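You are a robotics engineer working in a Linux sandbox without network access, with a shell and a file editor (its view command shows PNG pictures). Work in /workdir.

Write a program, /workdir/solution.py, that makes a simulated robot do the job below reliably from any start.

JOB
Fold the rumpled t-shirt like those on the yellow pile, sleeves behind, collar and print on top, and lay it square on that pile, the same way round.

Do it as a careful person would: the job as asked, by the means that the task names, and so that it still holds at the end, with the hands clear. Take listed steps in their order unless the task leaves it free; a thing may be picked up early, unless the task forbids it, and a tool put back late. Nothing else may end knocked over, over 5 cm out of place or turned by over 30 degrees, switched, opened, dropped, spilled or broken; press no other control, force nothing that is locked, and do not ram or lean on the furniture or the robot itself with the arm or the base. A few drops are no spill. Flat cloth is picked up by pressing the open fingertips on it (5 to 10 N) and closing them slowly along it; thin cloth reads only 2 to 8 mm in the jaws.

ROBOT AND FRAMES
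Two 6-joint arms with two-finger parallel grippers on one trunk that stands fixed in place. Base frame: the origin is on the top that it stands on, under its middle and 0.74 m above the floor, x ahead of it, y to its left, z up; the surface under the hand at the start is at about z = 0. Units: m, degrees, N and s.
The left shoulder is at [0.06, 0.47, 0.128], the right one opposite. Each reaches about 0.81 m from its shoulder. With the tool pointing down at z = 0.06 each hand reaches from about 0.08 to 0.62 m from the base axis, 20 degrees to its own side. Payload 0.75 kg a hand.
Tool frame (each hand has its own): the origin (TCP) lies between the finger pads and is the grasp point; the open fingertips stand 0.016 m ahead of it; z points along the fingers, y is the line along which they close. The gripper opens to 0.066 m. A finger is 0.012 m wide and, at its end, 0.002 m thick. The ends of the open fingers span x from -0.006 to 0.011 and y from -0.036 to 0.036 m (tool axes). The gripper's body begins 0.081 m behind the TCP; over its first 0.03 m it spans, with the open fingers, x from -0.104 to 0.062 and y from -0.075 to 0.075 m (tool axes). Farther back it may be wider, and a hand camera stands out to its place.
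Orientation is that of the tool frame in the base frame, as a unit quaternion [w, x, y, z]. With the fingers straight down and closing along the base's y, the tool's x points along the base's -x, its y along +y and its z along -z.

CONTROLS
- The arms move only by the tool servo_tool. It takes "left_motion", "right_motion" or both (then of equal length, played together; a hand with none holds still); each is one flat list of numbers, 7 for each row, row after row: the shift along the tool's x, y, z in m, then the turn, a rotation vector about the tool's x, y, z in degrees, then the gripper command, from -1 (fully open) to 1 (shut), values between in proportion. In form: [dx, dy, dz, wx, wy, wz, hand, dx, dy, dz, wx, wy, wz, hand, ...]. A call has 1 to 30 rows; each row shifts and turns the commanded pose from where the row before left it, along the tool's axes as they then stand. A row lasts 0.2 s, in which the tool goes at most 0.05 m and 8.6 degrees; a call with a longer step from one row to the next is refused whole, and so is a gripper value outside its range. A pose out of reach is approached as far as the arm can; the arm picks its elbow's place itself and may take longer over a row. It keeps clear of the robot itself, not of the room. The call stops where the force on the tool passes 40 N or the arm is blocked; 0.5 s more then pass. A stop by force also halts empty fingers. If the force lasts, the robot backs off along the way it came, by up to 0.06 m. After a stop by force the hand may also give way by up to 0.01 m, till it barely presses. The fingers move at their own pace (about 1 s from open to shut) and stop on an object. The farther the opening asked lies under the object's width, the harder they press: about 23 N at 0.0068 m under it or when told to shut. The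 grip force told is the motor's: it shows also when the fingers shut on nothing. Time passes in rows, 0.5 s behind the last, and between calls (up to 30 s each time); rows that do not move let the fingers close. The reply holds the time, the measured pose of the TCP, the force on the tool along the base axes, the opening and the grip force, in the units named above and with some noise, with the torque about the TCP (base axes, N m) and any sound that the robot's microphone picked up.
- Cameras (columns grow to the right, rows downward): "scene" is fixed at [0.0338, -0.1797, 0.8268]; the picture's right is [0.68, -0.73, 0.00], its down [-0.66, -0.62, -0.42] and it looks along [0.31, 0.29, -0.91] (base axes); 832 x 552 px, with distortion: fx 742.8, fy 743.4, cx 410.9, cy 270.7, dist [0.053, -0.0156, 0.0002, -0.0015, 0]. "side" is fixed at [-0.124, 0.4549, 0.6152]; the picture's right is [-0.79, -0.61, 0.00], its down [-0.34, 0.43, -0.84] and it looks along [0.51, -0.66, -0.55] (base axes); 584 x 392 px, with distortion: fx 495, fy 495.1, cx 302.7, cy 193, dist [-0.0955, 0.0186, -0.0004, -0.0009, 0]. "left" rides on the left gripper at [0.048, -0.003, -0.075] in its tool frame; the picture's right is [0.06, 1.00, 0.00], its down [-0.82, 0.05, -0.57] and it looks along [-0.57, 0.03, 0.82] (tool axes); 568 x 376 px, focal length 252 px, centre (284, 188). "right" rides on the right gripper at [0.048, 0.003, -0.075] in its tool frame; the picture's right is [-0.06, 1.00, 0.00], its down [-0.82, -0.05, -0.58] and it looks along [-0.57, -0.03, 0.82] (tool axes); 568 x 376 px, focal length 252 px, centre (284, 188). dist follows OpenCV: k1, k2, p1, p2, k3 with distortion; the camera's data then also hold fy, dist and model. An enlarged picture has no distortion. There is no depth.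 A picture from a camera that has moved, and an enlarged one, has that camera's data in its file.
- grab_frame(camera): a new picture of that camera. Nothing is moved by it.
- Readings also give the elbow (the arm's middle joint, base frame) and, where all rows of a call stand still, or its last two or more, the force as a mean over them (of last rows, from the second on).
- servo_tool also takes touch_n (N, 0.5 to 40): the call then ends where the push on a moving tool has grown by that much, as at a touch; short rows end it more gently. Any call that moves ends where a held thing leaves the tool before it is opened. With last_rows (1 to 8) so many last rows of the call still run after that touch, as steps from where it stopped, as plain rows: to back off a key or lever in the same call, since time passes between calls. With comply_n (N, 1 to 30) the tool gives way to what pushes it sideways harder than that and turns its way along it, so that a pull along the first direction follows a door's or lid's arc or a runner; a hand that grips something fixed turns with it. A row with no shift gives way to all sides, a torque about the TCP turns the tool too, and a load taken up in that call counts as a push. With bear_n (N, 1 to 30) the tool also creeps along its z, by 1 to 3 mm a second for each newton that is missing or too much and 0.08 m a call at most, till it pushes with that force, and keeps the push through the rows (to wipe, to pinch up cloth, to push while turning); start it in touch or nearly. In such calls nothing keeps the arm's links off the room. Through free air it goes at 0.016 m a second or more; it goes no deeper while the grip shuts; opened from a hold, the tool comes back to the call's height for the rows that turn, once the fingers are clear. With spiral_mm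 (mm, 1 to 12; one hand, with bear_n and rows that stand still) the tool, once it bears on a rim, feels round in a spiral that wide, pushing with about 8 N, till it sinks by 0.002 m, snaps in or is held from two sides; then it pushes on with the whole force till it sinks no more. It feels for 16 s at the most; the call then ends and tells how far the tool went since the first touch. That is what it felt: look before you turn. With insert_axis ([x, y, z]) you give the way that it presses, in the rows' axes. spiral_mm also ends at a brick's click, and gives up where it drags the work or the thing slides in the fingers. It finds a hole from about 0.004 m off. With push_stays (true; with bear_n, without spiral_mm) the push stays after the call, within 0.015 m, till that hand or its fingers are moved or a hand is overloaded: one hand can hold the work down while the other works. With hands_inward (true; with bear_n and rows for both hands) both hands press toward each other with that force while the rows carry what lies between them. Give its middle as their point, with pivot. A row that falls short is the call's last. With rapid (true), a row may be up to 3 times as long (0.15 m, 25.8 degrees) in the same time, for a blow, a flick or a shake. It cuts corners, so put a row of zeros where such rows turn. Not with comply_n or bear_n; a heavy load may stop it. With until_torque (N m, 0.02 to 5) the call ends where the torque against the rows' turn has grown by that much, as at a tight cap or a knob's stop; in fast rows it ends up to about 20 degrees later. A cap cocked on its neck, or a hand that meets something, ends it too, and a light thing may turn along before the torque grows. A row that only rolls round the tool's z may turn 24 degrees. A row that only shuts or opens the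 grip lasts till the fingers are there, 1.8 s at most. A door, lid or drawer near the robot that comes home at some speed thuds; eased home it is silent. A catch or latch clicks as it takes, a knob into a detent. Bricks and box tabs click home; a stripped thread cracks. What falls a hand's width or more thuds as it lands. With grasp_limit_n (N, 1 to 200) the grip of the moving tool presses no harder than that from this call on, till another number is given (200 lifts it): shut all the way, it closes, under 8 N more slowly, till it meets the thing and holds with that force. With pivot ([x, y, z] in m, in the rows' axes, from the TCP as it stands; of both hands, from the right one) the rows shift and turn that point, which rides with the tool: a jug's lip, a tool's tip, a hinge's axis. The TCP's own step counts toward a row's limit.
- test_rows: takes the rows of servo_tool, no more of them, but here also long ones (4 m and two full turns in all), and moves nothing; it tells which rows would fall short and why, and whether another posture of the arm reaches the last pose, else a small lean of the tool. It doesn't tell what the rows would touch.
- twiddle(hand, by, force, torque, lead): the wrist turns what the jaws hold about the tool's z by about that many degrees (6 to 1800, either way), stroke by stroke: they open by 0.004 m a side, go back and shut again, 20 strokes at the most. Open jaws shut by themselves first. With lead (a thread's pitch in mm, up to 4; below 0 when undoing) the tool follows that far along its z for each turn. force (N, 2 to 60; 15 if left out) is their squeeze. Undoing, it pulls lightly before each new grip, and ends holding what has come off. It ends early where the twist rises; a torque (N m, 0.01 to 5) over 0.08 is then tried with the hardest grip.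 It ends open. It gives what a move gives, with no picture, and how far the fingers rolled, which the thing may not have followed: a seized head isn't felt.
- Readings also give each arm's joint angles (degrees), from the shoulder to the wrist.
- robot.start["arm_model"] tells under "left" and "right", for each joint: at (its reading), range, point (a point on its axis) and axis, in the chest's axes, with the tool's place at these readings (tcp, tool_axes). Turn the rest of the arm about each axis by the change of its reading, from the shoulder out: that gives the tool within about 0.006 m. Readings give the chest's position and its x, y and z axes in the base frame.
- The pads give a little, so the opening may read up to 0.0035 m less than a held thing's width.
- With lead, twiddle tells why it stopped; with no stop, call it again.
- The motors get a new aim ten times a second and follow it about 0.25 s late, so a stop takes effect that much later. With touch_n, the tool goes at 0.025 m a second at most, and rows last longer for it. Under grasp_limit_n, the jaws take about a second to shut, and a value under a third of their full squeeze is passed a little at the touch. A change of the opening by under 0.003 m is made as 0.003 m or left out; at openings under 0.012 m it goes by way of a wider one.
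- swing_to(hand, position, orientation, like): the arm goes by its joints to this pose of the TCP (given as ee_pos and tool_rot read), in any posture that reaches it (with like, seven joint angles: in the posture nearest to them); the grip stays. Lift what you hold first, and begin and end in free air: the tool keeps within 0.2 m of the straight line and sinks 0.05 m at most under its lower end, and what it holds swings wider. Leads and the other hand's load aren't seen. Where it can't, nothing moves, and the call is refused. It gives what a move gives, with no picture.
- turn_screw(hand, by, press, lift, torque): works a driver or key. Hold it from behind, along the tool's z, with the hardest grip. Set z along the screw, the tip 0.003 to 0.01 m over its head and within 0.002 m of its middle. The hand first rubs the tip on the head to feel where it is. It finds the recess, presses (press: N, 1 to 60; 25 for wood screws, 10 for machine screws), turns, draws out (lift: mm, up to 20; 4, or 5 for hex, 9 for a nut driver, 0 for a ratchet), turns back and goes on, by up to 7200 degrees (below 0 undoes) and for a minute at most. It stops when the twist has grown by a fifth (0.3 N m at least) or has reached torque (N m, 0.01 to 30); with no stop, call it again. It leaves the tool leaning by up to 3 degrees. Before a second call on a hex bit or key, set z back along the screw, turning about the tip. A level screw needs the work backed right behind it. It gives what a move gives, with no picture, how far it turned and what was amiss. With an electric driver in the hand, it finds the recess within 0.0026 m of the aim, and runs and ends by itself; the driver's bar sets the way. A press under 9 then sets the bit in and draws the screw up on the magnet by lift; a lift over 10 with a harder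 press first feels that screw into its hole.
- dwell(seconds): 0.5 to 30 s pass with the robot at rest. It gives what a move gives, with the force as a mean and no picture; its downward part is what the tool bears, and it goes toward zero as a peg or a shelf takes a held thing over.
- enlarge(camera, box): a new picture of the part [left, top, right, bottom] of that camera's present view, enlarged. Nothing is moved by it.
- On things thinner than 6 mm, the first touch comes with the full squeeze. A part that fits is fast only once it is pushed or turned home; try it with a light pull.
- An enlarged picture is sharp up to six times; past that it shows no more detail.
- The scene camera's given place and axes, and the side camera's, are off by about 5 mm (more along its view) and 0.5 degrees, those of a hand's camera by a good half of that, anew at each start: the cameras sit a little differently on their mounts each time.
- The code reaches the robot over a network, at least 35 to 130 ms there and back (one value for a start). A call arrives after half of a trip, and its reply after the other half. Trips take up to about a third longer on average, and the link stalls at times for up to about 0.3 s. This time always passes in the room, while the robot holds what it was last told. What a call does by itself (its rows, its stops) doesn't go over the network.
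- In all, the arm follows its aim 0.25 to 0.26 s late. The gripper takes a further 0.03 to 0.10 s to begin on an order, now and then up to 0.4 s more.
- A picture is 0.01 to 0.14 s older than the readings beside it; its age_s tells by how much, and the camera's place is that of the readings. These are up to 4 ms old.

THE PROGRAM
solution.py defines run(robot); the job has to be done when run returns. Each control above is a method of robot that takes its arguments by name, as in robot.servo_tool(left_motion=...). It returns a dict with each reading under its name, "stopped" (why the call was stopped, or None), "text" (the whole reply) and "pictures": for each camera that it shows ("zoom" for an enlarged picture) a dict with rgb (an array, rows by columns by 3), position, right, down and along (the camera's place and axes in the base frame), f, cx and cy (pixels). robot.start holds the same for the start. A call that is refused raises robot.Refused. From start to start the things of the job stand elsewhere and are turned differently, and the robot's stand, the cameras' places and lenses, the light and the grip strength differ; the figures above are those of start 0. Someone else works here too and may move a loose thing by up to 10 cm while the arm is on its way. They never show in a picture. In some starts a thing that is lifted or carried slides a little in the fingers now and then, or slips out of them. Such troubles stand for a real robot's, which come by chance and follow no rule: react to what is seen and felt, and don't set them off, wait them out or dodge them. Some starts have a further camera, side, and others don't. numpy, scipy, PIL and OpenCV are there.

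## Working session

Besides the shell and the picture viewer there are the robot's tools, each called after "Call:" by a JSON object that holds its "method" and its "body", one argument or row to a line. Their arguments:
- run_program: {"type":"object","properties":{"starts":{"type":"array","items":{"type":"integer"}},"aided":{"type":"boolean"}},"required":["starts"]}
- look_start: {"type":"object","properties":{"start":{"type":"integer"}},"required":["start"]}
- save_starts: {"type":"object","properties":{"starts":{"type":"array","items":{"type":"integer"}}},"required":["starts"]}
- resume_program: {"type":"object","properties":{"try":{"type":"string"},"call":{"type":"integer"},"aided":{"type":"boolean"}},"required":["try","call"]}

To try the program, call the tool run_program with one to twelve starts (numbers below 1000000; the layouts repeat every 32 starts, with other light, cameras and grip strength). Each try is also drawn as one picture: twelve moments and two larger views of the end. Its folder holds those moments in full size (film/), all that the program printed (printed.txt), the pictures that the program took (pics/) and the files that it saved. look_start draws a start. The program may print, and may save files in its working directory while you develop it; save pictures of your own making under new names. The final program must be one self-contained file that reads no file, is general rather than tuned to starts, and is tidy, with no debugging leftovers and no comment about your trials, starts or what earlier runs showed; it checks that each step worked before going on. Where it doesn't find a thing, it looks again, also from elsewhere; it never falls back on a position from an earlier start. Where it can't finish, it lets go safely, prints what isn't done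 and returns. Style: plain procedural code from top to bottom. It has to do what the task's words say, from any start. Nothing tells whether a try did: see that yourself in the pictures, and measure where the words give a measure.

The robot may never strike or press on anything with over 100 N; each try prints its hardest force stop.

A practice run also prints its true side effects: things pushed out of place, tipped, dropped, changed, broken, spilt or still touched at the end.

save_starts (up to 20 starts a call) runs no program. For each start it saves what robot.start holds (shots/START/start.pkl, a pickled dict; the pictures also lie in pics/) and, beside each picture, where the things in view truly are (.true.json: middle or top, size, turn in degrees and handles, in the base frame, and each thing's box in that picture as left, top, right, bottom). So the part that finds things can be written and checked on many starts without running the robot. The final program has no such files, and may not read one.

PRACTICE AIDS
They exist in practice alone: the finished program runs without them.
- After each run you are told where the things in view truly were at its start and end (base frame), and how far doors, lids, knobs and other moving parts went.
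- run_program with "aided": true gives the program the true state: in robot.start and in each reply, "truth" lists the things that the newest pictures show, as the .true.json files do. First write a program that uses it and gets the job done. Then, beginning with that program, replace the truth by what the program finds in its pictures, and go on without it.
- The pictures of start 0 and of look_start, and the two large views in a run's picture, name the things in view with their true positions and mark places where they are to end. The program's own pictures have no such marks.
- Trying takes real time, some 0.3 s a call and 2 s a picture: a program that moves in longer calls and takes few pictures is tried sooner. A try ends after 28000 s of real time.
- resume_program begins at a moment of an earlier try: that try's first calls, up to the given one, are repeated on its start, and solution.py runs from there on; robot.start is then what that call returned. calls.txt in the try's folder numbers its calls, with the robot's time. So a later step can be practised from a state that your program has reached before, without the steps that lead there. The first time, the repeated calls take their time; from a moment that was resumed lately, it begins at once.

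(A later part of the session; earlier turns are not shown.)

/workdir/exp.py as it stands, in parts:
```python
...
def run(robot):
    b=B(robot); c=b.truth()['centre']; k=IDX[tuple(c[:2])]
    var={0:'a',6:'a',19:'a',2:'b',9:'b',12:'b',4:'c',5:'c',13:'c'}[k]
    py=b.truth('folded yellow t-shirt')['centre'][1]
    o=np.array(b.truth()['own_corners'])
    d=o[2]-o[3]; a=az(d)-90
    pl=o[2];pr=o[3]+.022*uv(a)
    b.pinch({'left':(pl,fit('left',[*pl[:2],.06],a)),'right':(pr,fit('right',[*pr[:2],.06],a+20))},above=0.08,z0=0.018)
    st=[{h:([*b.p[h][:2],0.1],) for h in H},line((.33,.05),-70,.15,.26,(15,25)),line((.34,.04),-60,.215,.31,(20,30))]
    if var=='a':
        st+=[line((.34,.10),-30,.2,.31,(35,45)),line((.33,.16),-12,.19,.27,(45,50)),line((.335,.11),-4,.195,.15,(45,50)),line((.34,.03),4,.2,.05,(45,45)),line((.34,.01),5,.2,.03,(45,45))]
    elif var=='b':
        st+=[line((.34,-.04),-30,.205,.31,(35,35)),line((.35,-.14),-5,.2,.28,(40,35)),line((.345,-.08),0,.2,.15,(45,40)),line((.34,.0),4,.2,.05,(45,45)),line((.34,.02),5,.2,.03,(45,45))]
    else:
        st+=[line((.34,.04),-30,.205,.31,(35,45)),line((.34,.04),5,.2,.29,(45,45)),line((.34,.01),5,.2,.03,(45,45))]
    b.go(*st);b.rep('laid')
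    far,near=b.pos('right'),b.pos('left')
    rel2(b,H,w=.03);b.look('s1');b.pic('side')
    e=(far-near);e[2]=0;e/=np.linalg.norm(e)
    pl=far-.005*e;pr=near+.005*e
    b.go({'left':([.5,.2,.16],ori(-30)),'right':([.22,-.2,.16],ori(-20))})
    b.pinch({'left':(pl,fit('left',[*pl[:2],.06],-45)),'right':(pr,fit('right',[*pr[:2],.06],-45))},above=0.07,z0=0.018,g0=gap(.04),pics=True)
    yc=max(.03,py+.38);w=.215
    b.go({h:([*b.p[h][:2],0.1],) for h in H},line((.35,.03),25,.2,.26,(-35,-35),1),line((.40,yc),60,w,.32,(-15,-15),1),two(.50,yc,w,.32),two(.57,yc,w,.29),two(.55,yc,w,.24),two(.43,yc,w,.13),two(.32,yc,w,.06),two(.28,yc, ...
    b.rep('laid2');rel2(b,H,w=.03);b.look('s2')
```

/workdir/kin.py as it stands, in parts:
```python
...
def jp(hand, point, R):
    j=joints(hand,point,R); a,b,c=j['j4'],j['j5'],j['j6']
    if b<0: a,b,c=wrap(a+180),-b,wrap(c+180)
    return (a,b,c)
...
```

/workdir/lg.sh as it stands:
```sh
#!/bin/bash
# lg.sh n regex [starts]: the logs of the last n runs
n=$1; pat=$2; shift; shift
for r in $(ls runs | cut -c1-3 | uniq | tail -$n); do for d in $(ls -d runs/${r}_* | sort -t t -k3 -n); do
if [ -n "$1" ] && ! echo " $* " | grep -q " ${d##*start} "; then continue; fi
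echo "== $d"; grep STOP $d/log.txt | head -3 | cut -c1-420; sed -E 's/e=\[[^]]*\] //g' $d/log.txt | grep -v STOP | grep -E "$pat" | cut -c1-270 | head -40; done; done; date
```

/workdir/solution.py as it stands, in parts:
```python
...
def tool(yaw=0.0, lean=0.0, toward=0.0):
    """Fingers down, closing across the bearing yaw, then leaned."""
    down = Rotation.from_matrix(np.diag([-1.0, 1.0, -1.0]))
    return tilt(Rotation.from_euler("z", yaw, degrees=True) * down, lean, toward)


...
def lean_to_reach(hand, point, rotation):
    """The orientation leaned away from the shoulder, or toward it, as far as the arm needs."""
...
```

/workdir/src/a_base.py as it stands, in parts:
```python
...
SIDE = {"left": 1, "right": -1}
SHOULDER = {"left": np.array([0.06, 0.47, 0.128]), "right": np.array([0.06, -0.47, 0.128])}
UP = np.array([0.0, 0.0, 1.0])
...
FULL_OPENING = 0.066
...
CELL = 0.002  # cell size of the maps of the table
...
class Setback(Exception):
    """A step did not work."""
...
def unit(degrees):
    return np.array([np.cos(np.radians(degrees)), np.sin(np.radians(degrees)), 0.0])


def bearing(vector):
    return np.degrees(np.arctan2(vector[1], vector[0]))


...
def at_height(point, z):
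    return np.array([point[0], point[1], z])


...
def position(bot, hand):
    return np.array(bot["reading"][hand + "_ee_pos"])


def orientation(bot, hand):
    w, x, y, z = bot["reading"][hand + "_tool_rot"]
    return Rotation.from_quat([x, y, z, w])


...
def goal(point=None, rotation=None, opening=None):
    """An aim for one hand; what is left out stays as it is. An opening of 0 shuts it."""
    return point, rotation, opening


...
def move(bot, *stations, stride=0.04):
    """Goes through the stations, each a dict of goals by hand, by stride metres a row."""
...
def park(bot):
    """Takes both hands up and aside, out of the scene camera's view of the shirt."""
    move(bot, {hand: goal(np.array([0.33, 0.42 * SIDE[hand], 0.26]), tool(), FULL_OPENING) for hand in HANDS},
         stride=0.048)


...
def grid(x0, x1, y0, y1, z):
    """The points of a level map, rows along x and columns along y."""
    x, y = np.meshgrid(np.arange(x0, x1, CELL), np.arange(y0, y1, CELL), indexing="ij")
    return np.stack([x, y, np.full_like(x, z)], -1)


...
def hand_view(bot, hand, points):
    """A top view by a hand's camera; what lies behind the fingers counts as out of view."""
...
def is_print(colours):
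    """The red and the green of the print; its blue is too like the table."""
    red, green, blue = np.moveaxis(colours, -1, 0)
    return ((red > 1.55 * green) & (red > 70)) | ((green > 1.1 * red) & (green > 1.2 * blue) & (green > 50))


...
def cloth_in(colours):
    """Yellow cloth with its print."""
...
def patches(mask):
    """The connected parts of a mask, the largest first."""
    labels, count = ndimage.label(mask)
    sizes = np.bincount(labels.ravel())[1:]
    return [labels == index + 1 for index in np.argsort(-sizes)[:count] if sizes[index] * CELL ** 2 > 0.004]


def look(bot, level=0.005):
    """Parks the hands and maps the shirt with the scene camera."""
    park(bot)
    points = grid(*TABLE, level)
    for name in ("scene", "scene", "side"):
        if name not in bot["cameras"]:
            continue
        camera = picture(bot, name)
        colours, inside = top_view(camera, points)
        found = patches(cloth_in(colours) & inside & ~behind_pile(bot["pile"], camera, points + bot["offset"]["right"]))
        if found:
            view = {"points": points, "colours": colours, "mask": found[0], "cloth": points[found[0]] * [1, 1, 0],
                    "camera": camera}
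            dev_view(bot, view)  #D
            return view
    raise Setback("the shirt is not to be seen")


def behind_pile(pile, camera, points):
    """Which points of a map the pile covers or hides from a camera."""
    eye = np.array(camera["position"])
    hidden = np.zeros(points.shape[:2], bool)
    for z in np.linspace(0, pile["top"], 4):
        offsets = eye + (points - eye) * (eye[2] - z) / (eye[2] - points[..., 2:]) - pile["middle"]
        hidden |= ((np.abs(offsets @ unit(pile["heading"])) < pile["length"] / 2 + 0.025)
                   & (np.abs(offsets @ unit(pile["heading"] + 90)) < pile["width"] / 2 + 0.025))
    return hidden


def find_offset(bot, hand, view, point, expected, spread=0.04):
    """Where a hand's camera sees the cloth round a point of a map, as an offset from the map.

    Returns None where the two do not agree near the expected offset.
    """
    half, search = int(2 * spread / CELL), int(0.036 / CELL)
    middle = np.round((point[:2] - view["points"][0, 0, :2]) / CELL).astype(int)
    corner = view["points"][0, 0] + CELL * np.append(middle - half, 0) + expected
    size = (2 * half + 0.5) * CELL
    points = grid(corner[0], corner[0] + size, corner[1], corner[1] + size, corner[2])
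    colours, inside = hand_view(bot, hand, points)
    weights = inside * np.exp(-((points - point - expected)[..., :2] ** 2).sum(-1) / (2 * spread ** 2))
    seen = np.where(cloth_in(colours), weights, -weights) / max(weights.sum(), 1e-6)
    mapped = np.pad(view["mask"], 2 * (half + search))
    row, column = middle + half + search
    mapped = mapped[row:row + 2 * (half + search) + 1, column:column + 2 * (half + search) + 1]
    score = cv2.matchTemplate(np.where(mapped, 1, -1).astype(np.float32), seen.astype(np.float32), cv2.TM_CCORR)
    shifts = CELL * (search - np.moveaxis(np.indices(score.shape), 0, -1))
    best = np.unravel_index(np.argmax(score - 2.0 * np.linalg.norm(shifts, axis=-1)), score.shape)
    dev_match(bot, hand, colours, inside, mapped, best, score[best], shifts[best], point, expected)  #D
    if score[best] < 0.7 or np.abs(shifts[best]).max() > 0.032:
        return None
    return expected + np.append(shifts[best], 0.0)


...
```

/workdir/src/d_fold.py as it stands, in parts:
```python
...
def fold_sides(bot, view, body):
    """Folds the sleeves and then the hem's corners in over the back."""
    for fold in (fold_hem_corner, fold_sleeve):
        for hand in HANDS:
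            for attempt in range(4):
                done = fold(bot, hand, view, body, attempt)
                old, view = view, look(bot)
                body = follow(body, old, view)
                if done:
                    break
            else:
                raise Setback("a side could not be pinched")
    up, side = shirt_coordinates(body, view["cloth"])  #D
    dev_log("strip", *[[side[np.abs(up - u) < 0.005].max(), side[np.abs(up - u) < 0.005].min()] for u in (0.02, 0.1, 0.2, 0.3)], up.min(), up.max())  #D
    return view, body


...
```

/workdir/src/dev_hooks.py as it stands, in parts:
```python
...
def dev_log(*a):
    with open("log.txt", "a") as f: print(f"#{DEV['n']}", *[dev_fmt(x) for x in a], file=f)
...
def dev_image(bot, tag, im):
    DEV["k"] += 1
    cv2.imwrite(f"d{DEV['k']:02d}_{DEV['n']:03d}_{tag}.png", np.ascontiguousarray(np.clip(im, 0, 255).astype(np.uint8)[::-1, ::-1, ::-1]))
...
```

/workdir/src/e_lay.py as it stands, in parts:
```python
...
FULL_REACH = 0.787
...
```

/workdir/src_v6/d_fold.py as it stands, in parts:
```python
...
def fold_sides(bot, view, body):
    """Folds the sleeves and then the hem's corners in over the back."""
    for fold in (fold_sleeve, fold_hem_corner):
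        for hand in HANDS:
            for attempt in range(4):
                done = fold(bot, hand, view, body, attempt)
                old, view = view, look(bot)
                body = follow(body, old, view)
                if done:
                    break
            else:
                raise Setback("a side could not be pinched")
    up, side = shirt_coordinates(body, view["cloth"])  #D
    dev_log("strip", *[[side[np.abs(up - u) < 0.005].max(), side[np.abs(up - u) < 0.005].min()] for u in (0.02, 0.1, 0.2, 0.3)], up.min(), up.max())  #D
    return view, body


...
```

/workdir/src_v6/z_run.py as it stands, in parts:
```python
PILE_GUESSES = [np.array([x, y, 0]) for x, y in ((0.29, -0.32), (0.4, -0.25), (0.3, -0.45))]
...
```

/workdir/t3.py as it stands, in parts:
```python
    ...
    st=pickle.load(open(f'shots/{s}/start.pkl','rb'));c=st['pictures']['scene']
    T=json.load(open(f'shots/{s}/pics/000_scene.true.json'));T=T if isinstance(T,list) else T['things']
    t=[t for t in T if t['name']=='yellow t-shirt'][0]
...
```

View /workdir/v/b.png

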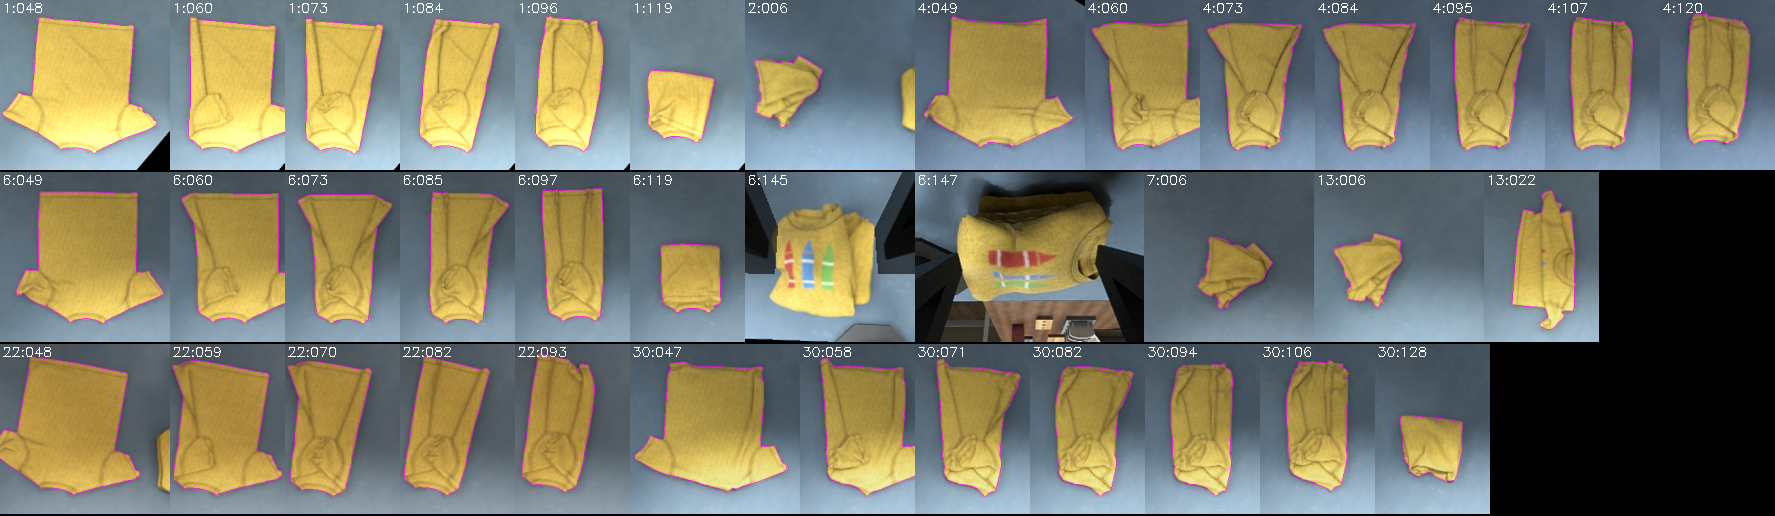

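```bash
cd /workdir && cat > pm.py <<'EOF'
import glob,cv2,numpy as np,re
rows=[]
for s in (4,7,13,22,30):
    d=f'runs/065_start{s}'
    fs=sorted(glob.glob(d+'/d*.png'))
    i=[k for k,f in enumerate(fs) if 'above' in f and k>5][0]
    ims=[cv2.resize(cv2.imread(f),(200,200)) for f in fs[i:i+4] if 'look' not in f][:3]
    rows.append(np.hstack(ims))
    print(s,[l.strip()[:150] for l in open(d+'/log.txt') if ' pile' in l])
rows.append(np.zeros_like(rows[0]))
cv2.imwrite('v/a.png',np.vstack([np.hstack(rows[:3]),np.hstack(rows[3:])]))
EOF
python3 pm.py
```

```text
4 ['#2 pile [0.3086, -0.3258, 0.0] -1.3322 0.1850 0.1655 0.1200', '#115 pile [0.3086, -0.3268, 0.0] 0.0000 0.1840 0.1660 0.0040', '#120 pile fine {middle=[0.3081, -0.3227, 0.0] heading=0.6511 length=0.1970 width=0.1760 top=0.0600} top est 0.0404']
7 ['#2 pile [0.243, -0.29, 0.0] 0.0000 0.1860 0.1680 0.0660', '#4 pile [0.234, -0.29, 0.0] 0.0000 0.1820 0.1640 0.0000', '#103 pile [0.234, -0.289, 0.0] 0.0000 0.1840 0.1660 0.0000', '#108 pile fine {middle=[0.2434, -0.2966, 0.0] heading=1.9979 length=0.1970 width=0.1721 top=0.0600} top est 0.0480']
13 ['#2 pile [0.3154, -0.3484, 0.0] 3.1798 0.1857 0.1605 0.1620', '#4 pile [0.3134, -0.3524, 0.0] 0.0000 0.1840 0.1640 0.0900', '#119 pile [0.3114, -0.3534, 0.0] 0.0000 0.1840 0.1660 0.0000', '#124 pile fine {middle=[0.3127, -0.3419, 0.0] heading=-3.1798 length=0.1970 width=0.1803 top=0.0600} top est 0.0320']
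22 ['#2 pile [0.258, -0.283, 0.0] 0.0000 0.1840 0.1660 0.1000', '#4 pile [0.2575, -0.2788, 0.0] -1.3322 0.1871 0.1703 0.0000', '#108 pile [0.2572, -0.2786, 0.0] -1.3322 0.1868 0.1703 0.0000', '#113 pile fine {middle=[0.2564, -0.2714, 0.0] heading=0.0127 length=0.1970 width=0.1803 top=0.0600} top est 0.0410']
30 ['#2 pile [0.286, -0.326, 0.0] 0.0000 0.1880 0.1680 0.1120', '#119 pile [0.286, -0.327, 0.0] 0.0000 0.1880 0.1700 0.0520', '#124 pile fine {middle=[0.2796, -0.3037, 0.0] heading=11.3099 length=0.1970 width=0.1734 top=0.0600} top est 0.0536']
```

View /workdir/v/a.png

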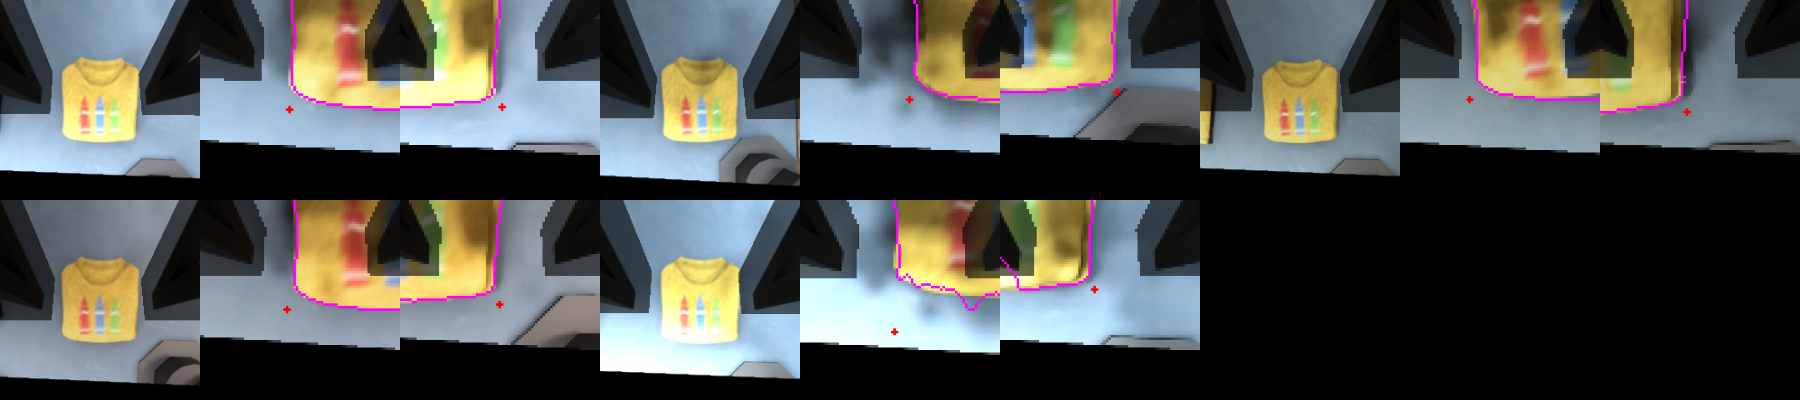

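```bash
cd /workdir && ./lg.sh 1 'pile fine|END|look.*#12[0-9]|laid|#1[12][0-9] look|#13[0-9] look' 2 4 7 13 22 30 | cut -c1-330; python3 - <<'EOF'
import json,glob
for s in range(32):
    o=[]
    for c in ('scene','side'):
        f=glob.glob(f'shots/{s}/pics/*{c}.true.json')
        if not f: continue
        d=json.load(open(f[0])); d=d if isinstance(d,list) else d.get('things',d)
        import cv2
        h,w=cv2.imread(f[0].replace('.true.json','.png')).shape[:2]
        b=[t['box'] for t in d if t['name']=='folded yellow t-shirt' and t['centre'][2]>0.045]
        o.append((c,w,h,b))
    print(s,o)
EOF
```

```text
== runs/065_start2
#115 look t=176.3 err {left=[0.002, -0.004, 0.0] right=[-0.004, -0.013, 0.0]} own [[0.5830 0.1730 0.0020] [0.5290 0.0280 0.0180] [0.2960 0.1220 0.0210] [0.2950 0.0870 0.0140]] neck [0.2080 0.1070 0.0020] 0.5900 0.0310
#135 pile fine {middlheading=1.7608 length=0.1970 width=0.1723 top=0.0600} top est 0.0535
#137 look t=207.5 err {left=[0.002, -0.009, 0.0] right=[-0.005, -0.014, 0.0]} own [[0.2260 0.2290 0.0070] [0.1920 0.0450 0.0060] [0.3110 0.1220 0.0200] [0.3060 0.0850 0.0130]] neck [0.2260 0.1210 0.0020] 0.3300 0.0430
#149 laid t=230.6 l: p=[0.2614, -0.1846, 0.0956] F=[4.0, -7.7, 6.8] gap=0.0073; r: p=[0.2553, -0.3519, 0.0993] F=[11.4, 0.7, 1.5] gap=0.0069;
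#164 END hem [[0.353, -0.174, 0.062], [0.345, -0.328, 0.065]] cuffs [[0.312, -0.242, 0.068], [0.302, -0.28, 0.08]] neck [0.384, -0.275, 0.063] top 0.1050 corners [[0.209, -0.356], [0.384, -0.333], [0.378, -0.194], [0.219, -0.176]]
== runs/065_start4
#120 pile fine {middlheading=0.6511 length=0.1970 width=0.1760 top=0.0600} top est 0.0404
#122 look t=183.3 err {left=[-0.002, -0.003, 0.0] right=[-0.002, 0.002, 0.0]} own [[0.2150 0.1160 0.0070] [0.2110 -0.0020 0.0160] [0.3140 0.0720 0.0230] [0.3000 0.0400 0.0140]] neck [0.2140 0.0440 0.0030] 0.3000 0.0430
#134 laid t=205.7 l: p=[0.2801, -0.2471, 0.0858] F=[12.7, -29.6, 4.2] gap=0.0075; r: p=[0.2681, -0.3989, 0.0964] F=[11.1, 1.1, -0.5] gap=0.007;
#149 END hem [[0.354, -0.249, 0.066], [0.367, -0.375, 0.068]] cuffs [[0.306, -0.301, 0.072], [0.335, -0.315, 0.089]] neck [0.406, -0.315, 0.044] top 0.1090 corners [[0.228, -0.237], [0.22, -0.406], [0.401, -0.393], [0.417, -0.268]]
== runs/065_start7
#108 pile fine {middlheading=1.9979 length=0.1970 width=0.1721 top=0.0600} top est 0.0480
#110 look t=158.6 err {left=[0.008, 0.012, 0.0] right=[0.012, 0.018, 0.0]} own [[0.2160 0.1480 0.0060] [0.2050 0.1060 0.0050] [0.3170 0.1010 0.0080] [0.3240 0.1020 0.0060]] neck [0.2070 0.1140 0.0020] 0.3000 0.0400
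#122 laid t=179.3 l: p=[0.1963, -0.2233, 0.0969] F=[1.4, -5.0, 4.3] gap=0.0076; r: p=[0.2055, -0.3767, 0.1019] F=[-0.1, -2.1, 6.8] gap=0.0067;
#137 END hem [[0.3, -0.268, 0.075], [0.305, -0.347, 0.072]] cuffs [[0.232, -0.317, 0.089], [0.246, -0.309, 0.094]] neck [0.338, -0.315, 0.065] top 0.0990 corners [[0.153, -0.216], [0.156, -0.399], [0.329, -0.39], [0.339, -0.248]]
== runs/065_start13
#124 pile fine {middlheading=-3.1798 length=0.1970 width=0.1803 top=0.0600} top est 0.0320
#126 look t=169.0 err {left=[0.004, -0.004, 0.0] right=[0.006, -0.012, 0.0]} own [[0.1990 0.0740 0.0050] [0.2110 -0.0450 0.0050] [0.2980 0.0420 0.0200] [0.3290 0.0050 0.0180]] neck [0.2040 0.0270 0.0020] 0.3100 0.0360
#140 laid t=191.9 l: p=[0.2852, -0.2533, 0.0952] F=[11.4, -27.1, 4.3] gap=0.009; r: p=[0.2628, -0.4136, 0.0974] F=[12.5, -0.8, -0.1] gap=0.0085;
#155 END hem [[0.399, -0.262, 0.065], [0.36, -0.393, 0.063]] cuffs [[0.309, -0.321, 0.066], [0.279, -0.351, 0.076]] neck [0.409, -0.343, 0.054] top 0.0950 corners [[0.216, -0.423], [0.388, -0.414], [0.389, -0.243], [0.246, -0.23]]
== runs/065_start22
#113 pile fine {middlheading=0.0127 length=0.1970 width=0.1803 top=0.0600} top est 0.0410
#115 look t=184.4 err {left=[-0.005, -0.012, 0.0] right=[-0.005, -0.006, 0.0]} own [[0.2120 0.1290 0.0060] [0.2160 0.0180 0.0130] [0.3200 0.0830 0.0120] [0.3100 0.0630 0.0160]] neck [0.2030 0.0950 0.0020] 0.3000 0.0430
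#127 laid t=206.0 l: p=[0.2071, -0.1986, 0.0992] F=[2.6, -6.5, 5.9] gap=0.007; r: p=[0.1983, -0.3501, 0.1027] F=[0.8, -1.8, 6.7] gap=0.0072;
#142 END hem [[0.322, -0.223, 0.08], [0.267, -0.349, 0.068]] cuffs [[0.228, -0.264, 0.081], [0.249, -0.288, 0.079]] neck [0.35, -0.281, 0.062] top 0.1000 corners [[0.146, -0.354], [0.33, -0.352], [0.361, -0.231], [0.17, -0.176]]
== runs/065_start30
#124 pile fine {middlheading=11.3099 length=0.1970 width=0.1734 top=0.0600} top est 0.0536
#126 look t=190.5 err {left=[-0.014, -0.004, 0.0] right=[-0.016, -0.002, 0.0]} own [[0.2080 0.0850 0.0050] [0.1880 0.0230 0.0060] [0.3020 0.0690 0.0160] [0.3020 0.0350 0.0170]] neck [0.1960 0.0490 0.0020] 0.2800 0.0460
#138 laid t=216.0 l: p=[0.2263, -0.2351, 0.0998] F=[-0.3, 4.5, 3.6] gap=0.007; r: p=[0.2492, -0.3901, 0.0981] F=[11.9, 0.2, 0.5] gap=0.0064;
#153 END hem [[0.326, -0.286, 0.067], [0.318, -0.385, 0.066]] cuffs [[0.26, -0.287, 0.08], [0.275, -0.33, 0.078]] neck [0.356, -0.309, 0.063] top 0.0970 corners [[0.181, -0.227], [0.171, -0.4], [0.349, -0.382], [0.346, -0.225]]
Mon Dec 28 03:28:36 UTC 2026
0 [('scene', 832, 552, [[610, 442, 843, 558]]), ('side', 584, 392, [[328, 153, 428, 210]])]
1 [('scene', 832, 552, [[617, 476, 815, 557]]), ('side', 584, 392, [[351, 167, 456, 223]])]
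2 [('scene', 832, 552, [[495, 270, 615, 397]]), ('side', 584, 392, [[230, 384, 320, 404]])]Traceback (most recent call last):
  File "<stdin>", line 10, in <module>
KeyError: 'box'
```

```bash
cd /workdir && grep -l "left the tool\|slipped" runs/*/log.txt runs/*/printed.txt 2>/dev/null | cut -d/ -f2 | sort -u | while read d; do echo "$d: $(grep -h -m1 'left the tool\|slipped' runs/$d/log.txt runs/$d/printed.txt | head -1 | cut -c1-110) || $(cat runs/$d/printed.txt | tail -1 | cut -c1-120)"; done; ls runs | wc -l; for d in runs/*; do echo -n "$(grep -c '^[0-9]' $d/calls.txt) "; done; python3 - <<'EOF'
import pickle
s=pickle.load(open('/workdir/shots/0/start.pkl','rb'))
for h in ('left','right'):
    m=s['arm_model'][h]
    print(h,[ (j['range']) for j in (m['joints'] if 'joints' in m else m) ] if True else '')
EOF
cat kin.py | head -50
```

```text
007_start12: STOPPED stopped in row 7 (right hand): the held thing left the tool; the commanded pose is now the measured on ||     own [[0.298, -0.121, 0.149], [0.312, 0.159, 0.142], [0.308, 0.238, 0.405], [0.274, -0.175, 0.391]] neck [0.254, 0.04
009_start2: STOPPED stopped in row 1 (right hand): the held thing left the tool; the commanded pose is now the measured on || real 179.0329020023346
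022_start30:     raise Setback(f"the cloth slipped out of the {hand} hand") || <run_path>.Setback: the cloth slipped out of the right hand
024_start45: #101 NOTE stopped in row 4 (left hand): the held thing left the tool; the commanded pose is now the measured o || Setback('a move ended early (stopped in row 4 (left hand): the held thing left the tool; the commanded pose is now the m
029_start22:     raise Setback(f"the cloth slipped out of the {hand} hand") || Setback('the cloth slipped out of the left hand') turn_collar_out
029_start45:     raise Setback(f"the cloth slipped out of the {hand} hand") || Setback('the cloth slipped out of the right hand') lay_sideways
033_start14: #44 NOTE stopped in row 4 (right hand): the held thing left the tool; the commanded pose is now the measured o || Setback('a move ended early (stopped in row 4 (right hand): the held thing left the tool; the commanded pose is now the 
035_start9: #100 NOTE stopped in row 5 (right hand): the held thing left the tool; the commanded pose is now the measured  || Setback('a move ended early (stopped in row 5 (right hand): the held thing left the tool; the commanded pose is now the 
065_start1: #120 NOTE stopped in row 11 (right hand): the held thing left the tool; the commanded pose is now the measured || Setback('a move ended early (stopped in row 11 (right hand): the held thing left the tool; the commanded pose is now the
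065_start6: #109 NOTE stopped in row 2 (right hand): the held thing left the tool; the commanded pose is now the measured  || Setback('a move ended early (stopped in row 2 (right hand): the held thing left the tool; the commanded pose is now the 
208
 5  11 21 14 14 14 14 9 9 18 18 18 18 29 30 27 28 28 30 40 26 18 40 18 39 17 21 38 24 24 71 85 112 83 94 72 107 46 26 31 30 29 30 31 27 31 30 52 55 40 49 49 48 51 57 48 83 96 111 86 86 85 87 101 25 91 151 120 180 132 107 130 101 31 18 17 20 19 18 17 20 21 19 31 30 32 32 45 46 56 45 46 70 73 44 34 69 74 33 144 149 44 63 131 66 17 64 28 41 43 28 41 29 52 65 52 66 56 51 63 54 169 169 44 116 147 159 119 122 47 46 43 47 47 48 127 108 41 42 41 131 40 100 50 47 51 47 46 50 49 47 47 49 47 49 139 175 184 182 134 132 136 140 134 114 118 101 105 110 124 125 117 135 101 117 188 142 121 121 139 139 146 146 147 146 147 154 139 154 157 134 33 18 105 143 132 148 17 120 156 165 143 154 150 109 138 import numpy as np
import solution as S
from solution import *
def joints(hand, point, R):
    e,w=arm(hand,np.array(point),R); f=(w-e)/ARM_LINK; z=R.apply(UP); n=unit(bearing(w)+90)
    p=np.cross(f,z); p/=np.linalg.norm(p); s=1 if p@n>0 else -1; p=p*s
    y=R.apply([0,1,0])
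    return dict(j4=round(np.degrees(np.arctan2(np.cross(n,p)@f,n@p))), j5=round(s*np.degrees(np.arccos(f@z))), j6=round(np.degrees(np.arctan2(np.cross(p,y)@-z,p@y))), wrist=np.round(w+SHOULDER[hand],3).tolist(), d=round(np.linalg.norm(w),3))
if __name__=='__main__':
    print(joints('left',[0.2658, 0.0786, 0.0591],Rotation.from_quat([-0.623, 0.725, -0.293,0.01])))
    for hand,y in (('left',0.09),('right',-0.03)):
        for yaw in (85,70):
          for lean in (10,18):
            for t in (0,15,30):
                R=tilt(tool(yaw*SIDE[hand],lean,yaw*SIDE[hand]+180),t,0)
                print(hand,yaw,lean,t,joints(hand,[0.19,y,0.03],R))
def jp(hand, point, R):
    j=joints(hand,point,R); a,b,c=j['j4'],j['j5'],j['j6']
    if b<0: a,b,c=wrap(a+180),-b,wrap(c+180)
    return (a,b,c)
def side_tool(hand, toward, lean, roll):
    return tool(toward + 90, lean, toward) * Rotation.from_euler("z", roll * SIDE[hand], degrees=True)grep: runs/007_start12/log.txt: No such file or directory
grep: runs/003_start12/calls.txt: No such file or directory
grep: runs/005_start12/calls.txt: No such file or directory
Traceback (most recent call last):
  File "<stdin>", line 5, in <module>
TypeError: string indices must be integers, not 'str'
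```

```bash
cd /workdir && python3 - <<'EOF'
import pickle,json,glob,numpy as np,cv2
s=pickle.load(open('/workdir/shots/0/start.pkl','rb'))
print(str(s['arm_model']['right'])[:1500])
import solution as S
from kin import jp
from solution import *
for hand,p,R in (('right',[0.26,-0.39,0.1],tool(90,25,90)),('right',[0.21,-0.39,0.1],tool(90,25,90)),('left',[0.26,-0.24,0.1],tool(-85,40,-74)),('left',[0.21,-0.19,0.1],tool(-85,40,-77))):
    for roll in (0,90,-90,180):
        r=lean_to_reach(hand,np.array(p),R)*Rotation.from_euler('z',roll,degrees=True)
        print(hand,p,roll,jp(hand,p,r),'eye',np.round(r.apply([0.048,0,-0.075]),3),'along',np.round(r.apply([-0.57,0,0.82]),2))
EOF
```

```text
{'at': [52.91, 23.98, 0.0, 51.57, 0.02, 105.28, 52.85], 'range': [[-175.0, 175.0], [-104.0, 70.0], [0.0, 0.0], [2.0, 178.0], [-175.0, 175.0], [-105.0, 126.0], [-175.0, 175.0]], 'point': [[0.06, -0.47, -0.048], [0.06, -0.47, 0.0], [0.06, -0.47, 0.0], [0.1663, -0.3293, 0.2499], [0.2832, -0.1749, 0.2998], [0.3416, -0.0976, 0.3248], [0.3406, -0.0988, 0.2201]], 'axis': [[0.0, 0.0, 1.0], [-0.7977, 0.6031, 0.0], [0.0, 0.0, 0.0], [-0.7977, 0.6031, 0.0], [0.584, 0.7724, 0.2495], [-0.7977, 0.603, 0.0004], [-0.0091, -0.0114, -0.9999]], 'slides': [False, False, False, False, False, False, False], 'tcp': [0.3398, -0.0999, 0.1251], 'tool_axes': [[-1.0, -0.0003, 0.0083], [-0.0004, 0.9999, -0.0114], [-0.0083, -0.0114, -0.9999]]}
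right [0.26, -0.39, 0.1] 0 (28, 65, 104) eye [-0.    -0.075  0.048] along [ 0.    0.86 -0.5 ]
right [0.26, -0.39, 0.1] 90 (28, 65, 14) eye [-0.048 -0.032  0.068] along [ 0.57  0.35 -0.74]
right [0.26, -0.39, 0.1] -90 (28, 65, -166) eye [ 0.048 -0.032  0.068] along [-0.57  0.35 -0.74]
right [0.26, -0.39, 0.1] 180 (28, 65, -76) eye [0.    0.012 0.088] along [-0.   -0.17 -0.98]
right [0.21, -0.39, 0.1] 0 (23, 72, 95) eye [ 0.006 -0.072  0.052] along [-0.06  0.83 -0.55]
right [0.21, -0.39, 0.1] 90 (23, 72, 5) eye [-0.04  -0.027  0.075] along [ 0.48  0.3  -0.82]
right [0.21, -0.39, 0.1] -90 (23, 72, -175) eye [ 0.056 -0.028  0.064] along [-0.65  0.3  -0.69]
right [0.21, -0.39, 0.1] 180 (23, 72, -85) eye [0.01  0.017 0.087] along [-0.11 -0.23 -0.97]
left [0.26, -0.24, 0.1] 0 (0, 27, -10) eye [-0.016  0.087  0.007] along [ 0.17 -0.98 -0.04]
left [0.26, -0.24, 0.1] 90 (0, 27, -100) eye [0.03  0.066 0.052] along [-0.37 -0.73 -0.57]
left [0.26, -0.24, 0.1] -90 (0, 27, 80) eye [-0.063  0.05   0.037] along [ 0.74 -0.54 -0.4 ]
left [0.26, -0.24, 0.1] 180 (0, 27, 170) eye [-0.018  0.029  0.082] along [ 0.19 -0.28 -0.94]
left [0.21, -0.19, 0.1] 0 (0, 39, -8) eye [-0.013  0.084  0.027] along [ 0.14 -0.95 -0.27]
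left [0.21, -0.19, 0.1] 90 (0, 39, -98) eye [0.037 0.053 0.062] along [-0.45 -0.58 -0.68]
left [0.21, -0.19, 0.1] -90 (0, 39, 82) eye [-0.058  0.041  0.053] along [ 0.68 -0.45 -0.58]
left [0.21, -0.19, 0.1] 180 (0, 39, 172) eye [-0.009  0.01   0.088] along [ 0.1  -0.07 -0.99]
```

```bash
cd /workdir && cat > src/b_pile.py <<'EOF'
# ---------------------------------------------------------------- the pile

def rectangle(points):
    """Middle, heading (the one nearest to x), length and width of the least box round points."""
    (x, y), _, angle = cv2.minAreaRect((1000 * points[:, :2]).astype(np.float32))
    heading = (angle + 45) % 90 - 45
    return {"middle": np.array([x, y, 0]) / 1000, "heading": heading,
            "length": np.ptp(points @ unit(heading)), "width": np.ptp(points @ unit(heading + 90))}


def on_pile(pile, ahead, left, z=0.0):
    """The point so far from the pile's middle toward its collars and to its left."""
    return at_height(pile["middle"] + ahead * unit(pile["heading"]) + left * unit(pile["heading"] + 90), z)


def view_from_above(bot, middle, level, height=0.33):
    """Maps the yellow, printed thing under a place with the right hand's camera."""
    move(bot, {"right": goal(at_height(middle - [0.035, 0, 0], height), tool(0, 20, 180), FULL_OPENING)}, stride=0.048)
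    points = grid(middle[0] - 0.22, middle[0] + 0.22, middle[1] - 0.22, middle[1] + 0.22, level)
    colours, inside = hand_view(bot, "right", points)
    dev_image(bot, "above", colours * (0.4 + 0.6 * inside[..., None]))  #D
    for mask in patches(cloth_in(colours) & inside):
        if (is_print(colours) & mask).sum() * CELL ** 2 > 0.0005:
            cut = (ndimage.binary_dilation(mask) & ~inside).sum() * CELL
            return {"points": points, "colours": colours, "mask": mask, "cloth": points[mask] * [1, 1, 0], "cut": cut}
    return None


def find_pile(bot, guesses):
    """Looks down from the guessed places till the whole yellow pile is in view."""
    for middle in guesses:
        for _ in range(3):
            view = view_from_above(bot, middle, PILE_TOP)
            if view is None:
                break
            pile = {**rectangle(view["cloth"]), "top": PILE_TOP, "view": view}
            dev_log("pile", pile["middle"], pile["heading"], pile["length"], pile["width"], view["cut"])  #D
            if np.linalg.norm(pile["middle"] - middle) < 0.02 or view["cut"] < 0.02:
                return pile
            middle = pile["middle"]
    raise Setback("the yellow pile is not to be seen")


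def laying_tool(hand, point, heading):
    """How a hand holds its end of the fold over the pile: the fingers point along the fold, toward the other hand."""
    if hand == "right":
        return tool(heading + 90, 25, heading + 90)
    return tool(heading - 85, 40, bearing(point - SHOULDER[hand]))


def pile_offset(bot, hand, pile, ahead):
    """How far from its assumed place a hand finds the pile, looking from over its own side edge.

    The arm stands as it will when it lays the shirt down, so it errs alike; only the hand is rolled over to see.
    """
    point = on_pile(pile, ahead, SIDE[hand] * (FOLDED_WIDTH / 2 - 0.02), pile["top"] + 0.05)
    reach = point - SHOULDER[hand]
    point -= max(np.linalg.norm(reach) - FULL_REACH + 0.005, 0) * reach / np.linalg.norm(reach) * [1, 1, 0]
    rotation = lean_to_reach(hand, point, laying_tool(hand, point, pile["heading"]))
    rotation = rotation * Rotation.from_euler("z", -155 * SIDE[hand], degrees=True)
    move(bot, {hand: goal(point + 0.06 * UP, rotation, FULL_OPENING)}, {hand: goal(point)})
    points = grid(point[0] - 0.15, point[0] + 0.15, point[1] - 0.15, point[1] + 0.15, pile["top"])
    eye = position(bot, hand) + orientation(bot, hand).apply(HAND_CAMERA)
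    model = {"points": points, "mask": behind_pile(pile, eye, points, 0.0)}
    offset = find_offset(bot, hand, model, point, np.zeros(3), 0.045)
    move(bot, {hand: goal(point + 0.06 * UP)})
    dev_log("pile offset", hand, ahead, offset, position(bot, hand))  #D
    if offset is None:
        raise Setback("the pile's edges are not to be seen")
    return offset


PILE_TOP = 0.06
FOLDED_WIDTH, FOLDED_LENGTH = 0.177, 0.196
HAND_CAMERA = np.array([0.048, 0.0, -0.075])
EOF
python3 - <<'EOF'
import re
p='/workdir/src/a_base.py'; s=open(p).read()
i=s.index('def behind_pile'); j=s.index('def find_offset')
s=s[:i]+'''def behind_pile(pile, eye, points, margin):
    """Which points of a map the pile, a box with rounded corners, covers or hides from an eye."""
    hidden = np.zeros(points.shape[:2], bool)
    for z in np.linspace(0.01, pile["top"] - 0.01, 5):
        offsets = eye + (points - eye) * (eye[2] - z) / (eye[2] - points[..., 2:]) - pile["middle"]
        ahead = offsets @ unit(pile["heading"]) / (FOLDED_LENGTH / 2 + margin)
        left = offsets @ unit(pile["heading"] + 90) / (FOLDED_WIDTH / 2 + margin)
        hidden |= ahead ** 8 + left ** 8 < 1
    return hidden


'''+s[j:]
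s=s.replace('''        found = patches(cloth_in(colours) & inside & ~behind_pile(bot["pile"], camera, points + bot["offset"]["right"]))
''','''        hidden = behind_pile(bot["pile"], np.array(camera["position"]), points + bot["offset"]["right"], 0.025)
        found = patches(cloth_in(colours) & inside & ~hidden)
''')
open(p,'w').write(s)
p='/workdir/src/d_fold.py'; s=open(p).read()
s=s.replace("(fold_hem_corner, fold_sleeve)","(fold_sleeve, fold_hem_corner)")
open(p,'w').write(s)
EOF
cat > src/exp13.txt <<'EOF'

def work(bot):
    park(bot)
    pile = bot["pile"] = find_pile(bot, PILE_GUESSES)
    view_from_above(bot, pile["middle"], PILE_TOP)
    view_from_above(bot, pile["middle"], PILE_TOP, 0.17)
    pile["heading"] = 0
    for ahead in (0.05, -0.07):
        try: pile_offset(bot, "right", pile, ahead)
        except Setback as e: dev_log("Setback:", e)
    park(bot)
    for ahead in (0.05, -0.07):
        try: pile_offset(bot, "left", pile, ahead)
        except Setback as e: dev_log("Setback:", e)
    park(bot)
EOF
./mk.sh exp13.txt
```

```text
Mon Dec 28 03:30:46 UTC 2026
```

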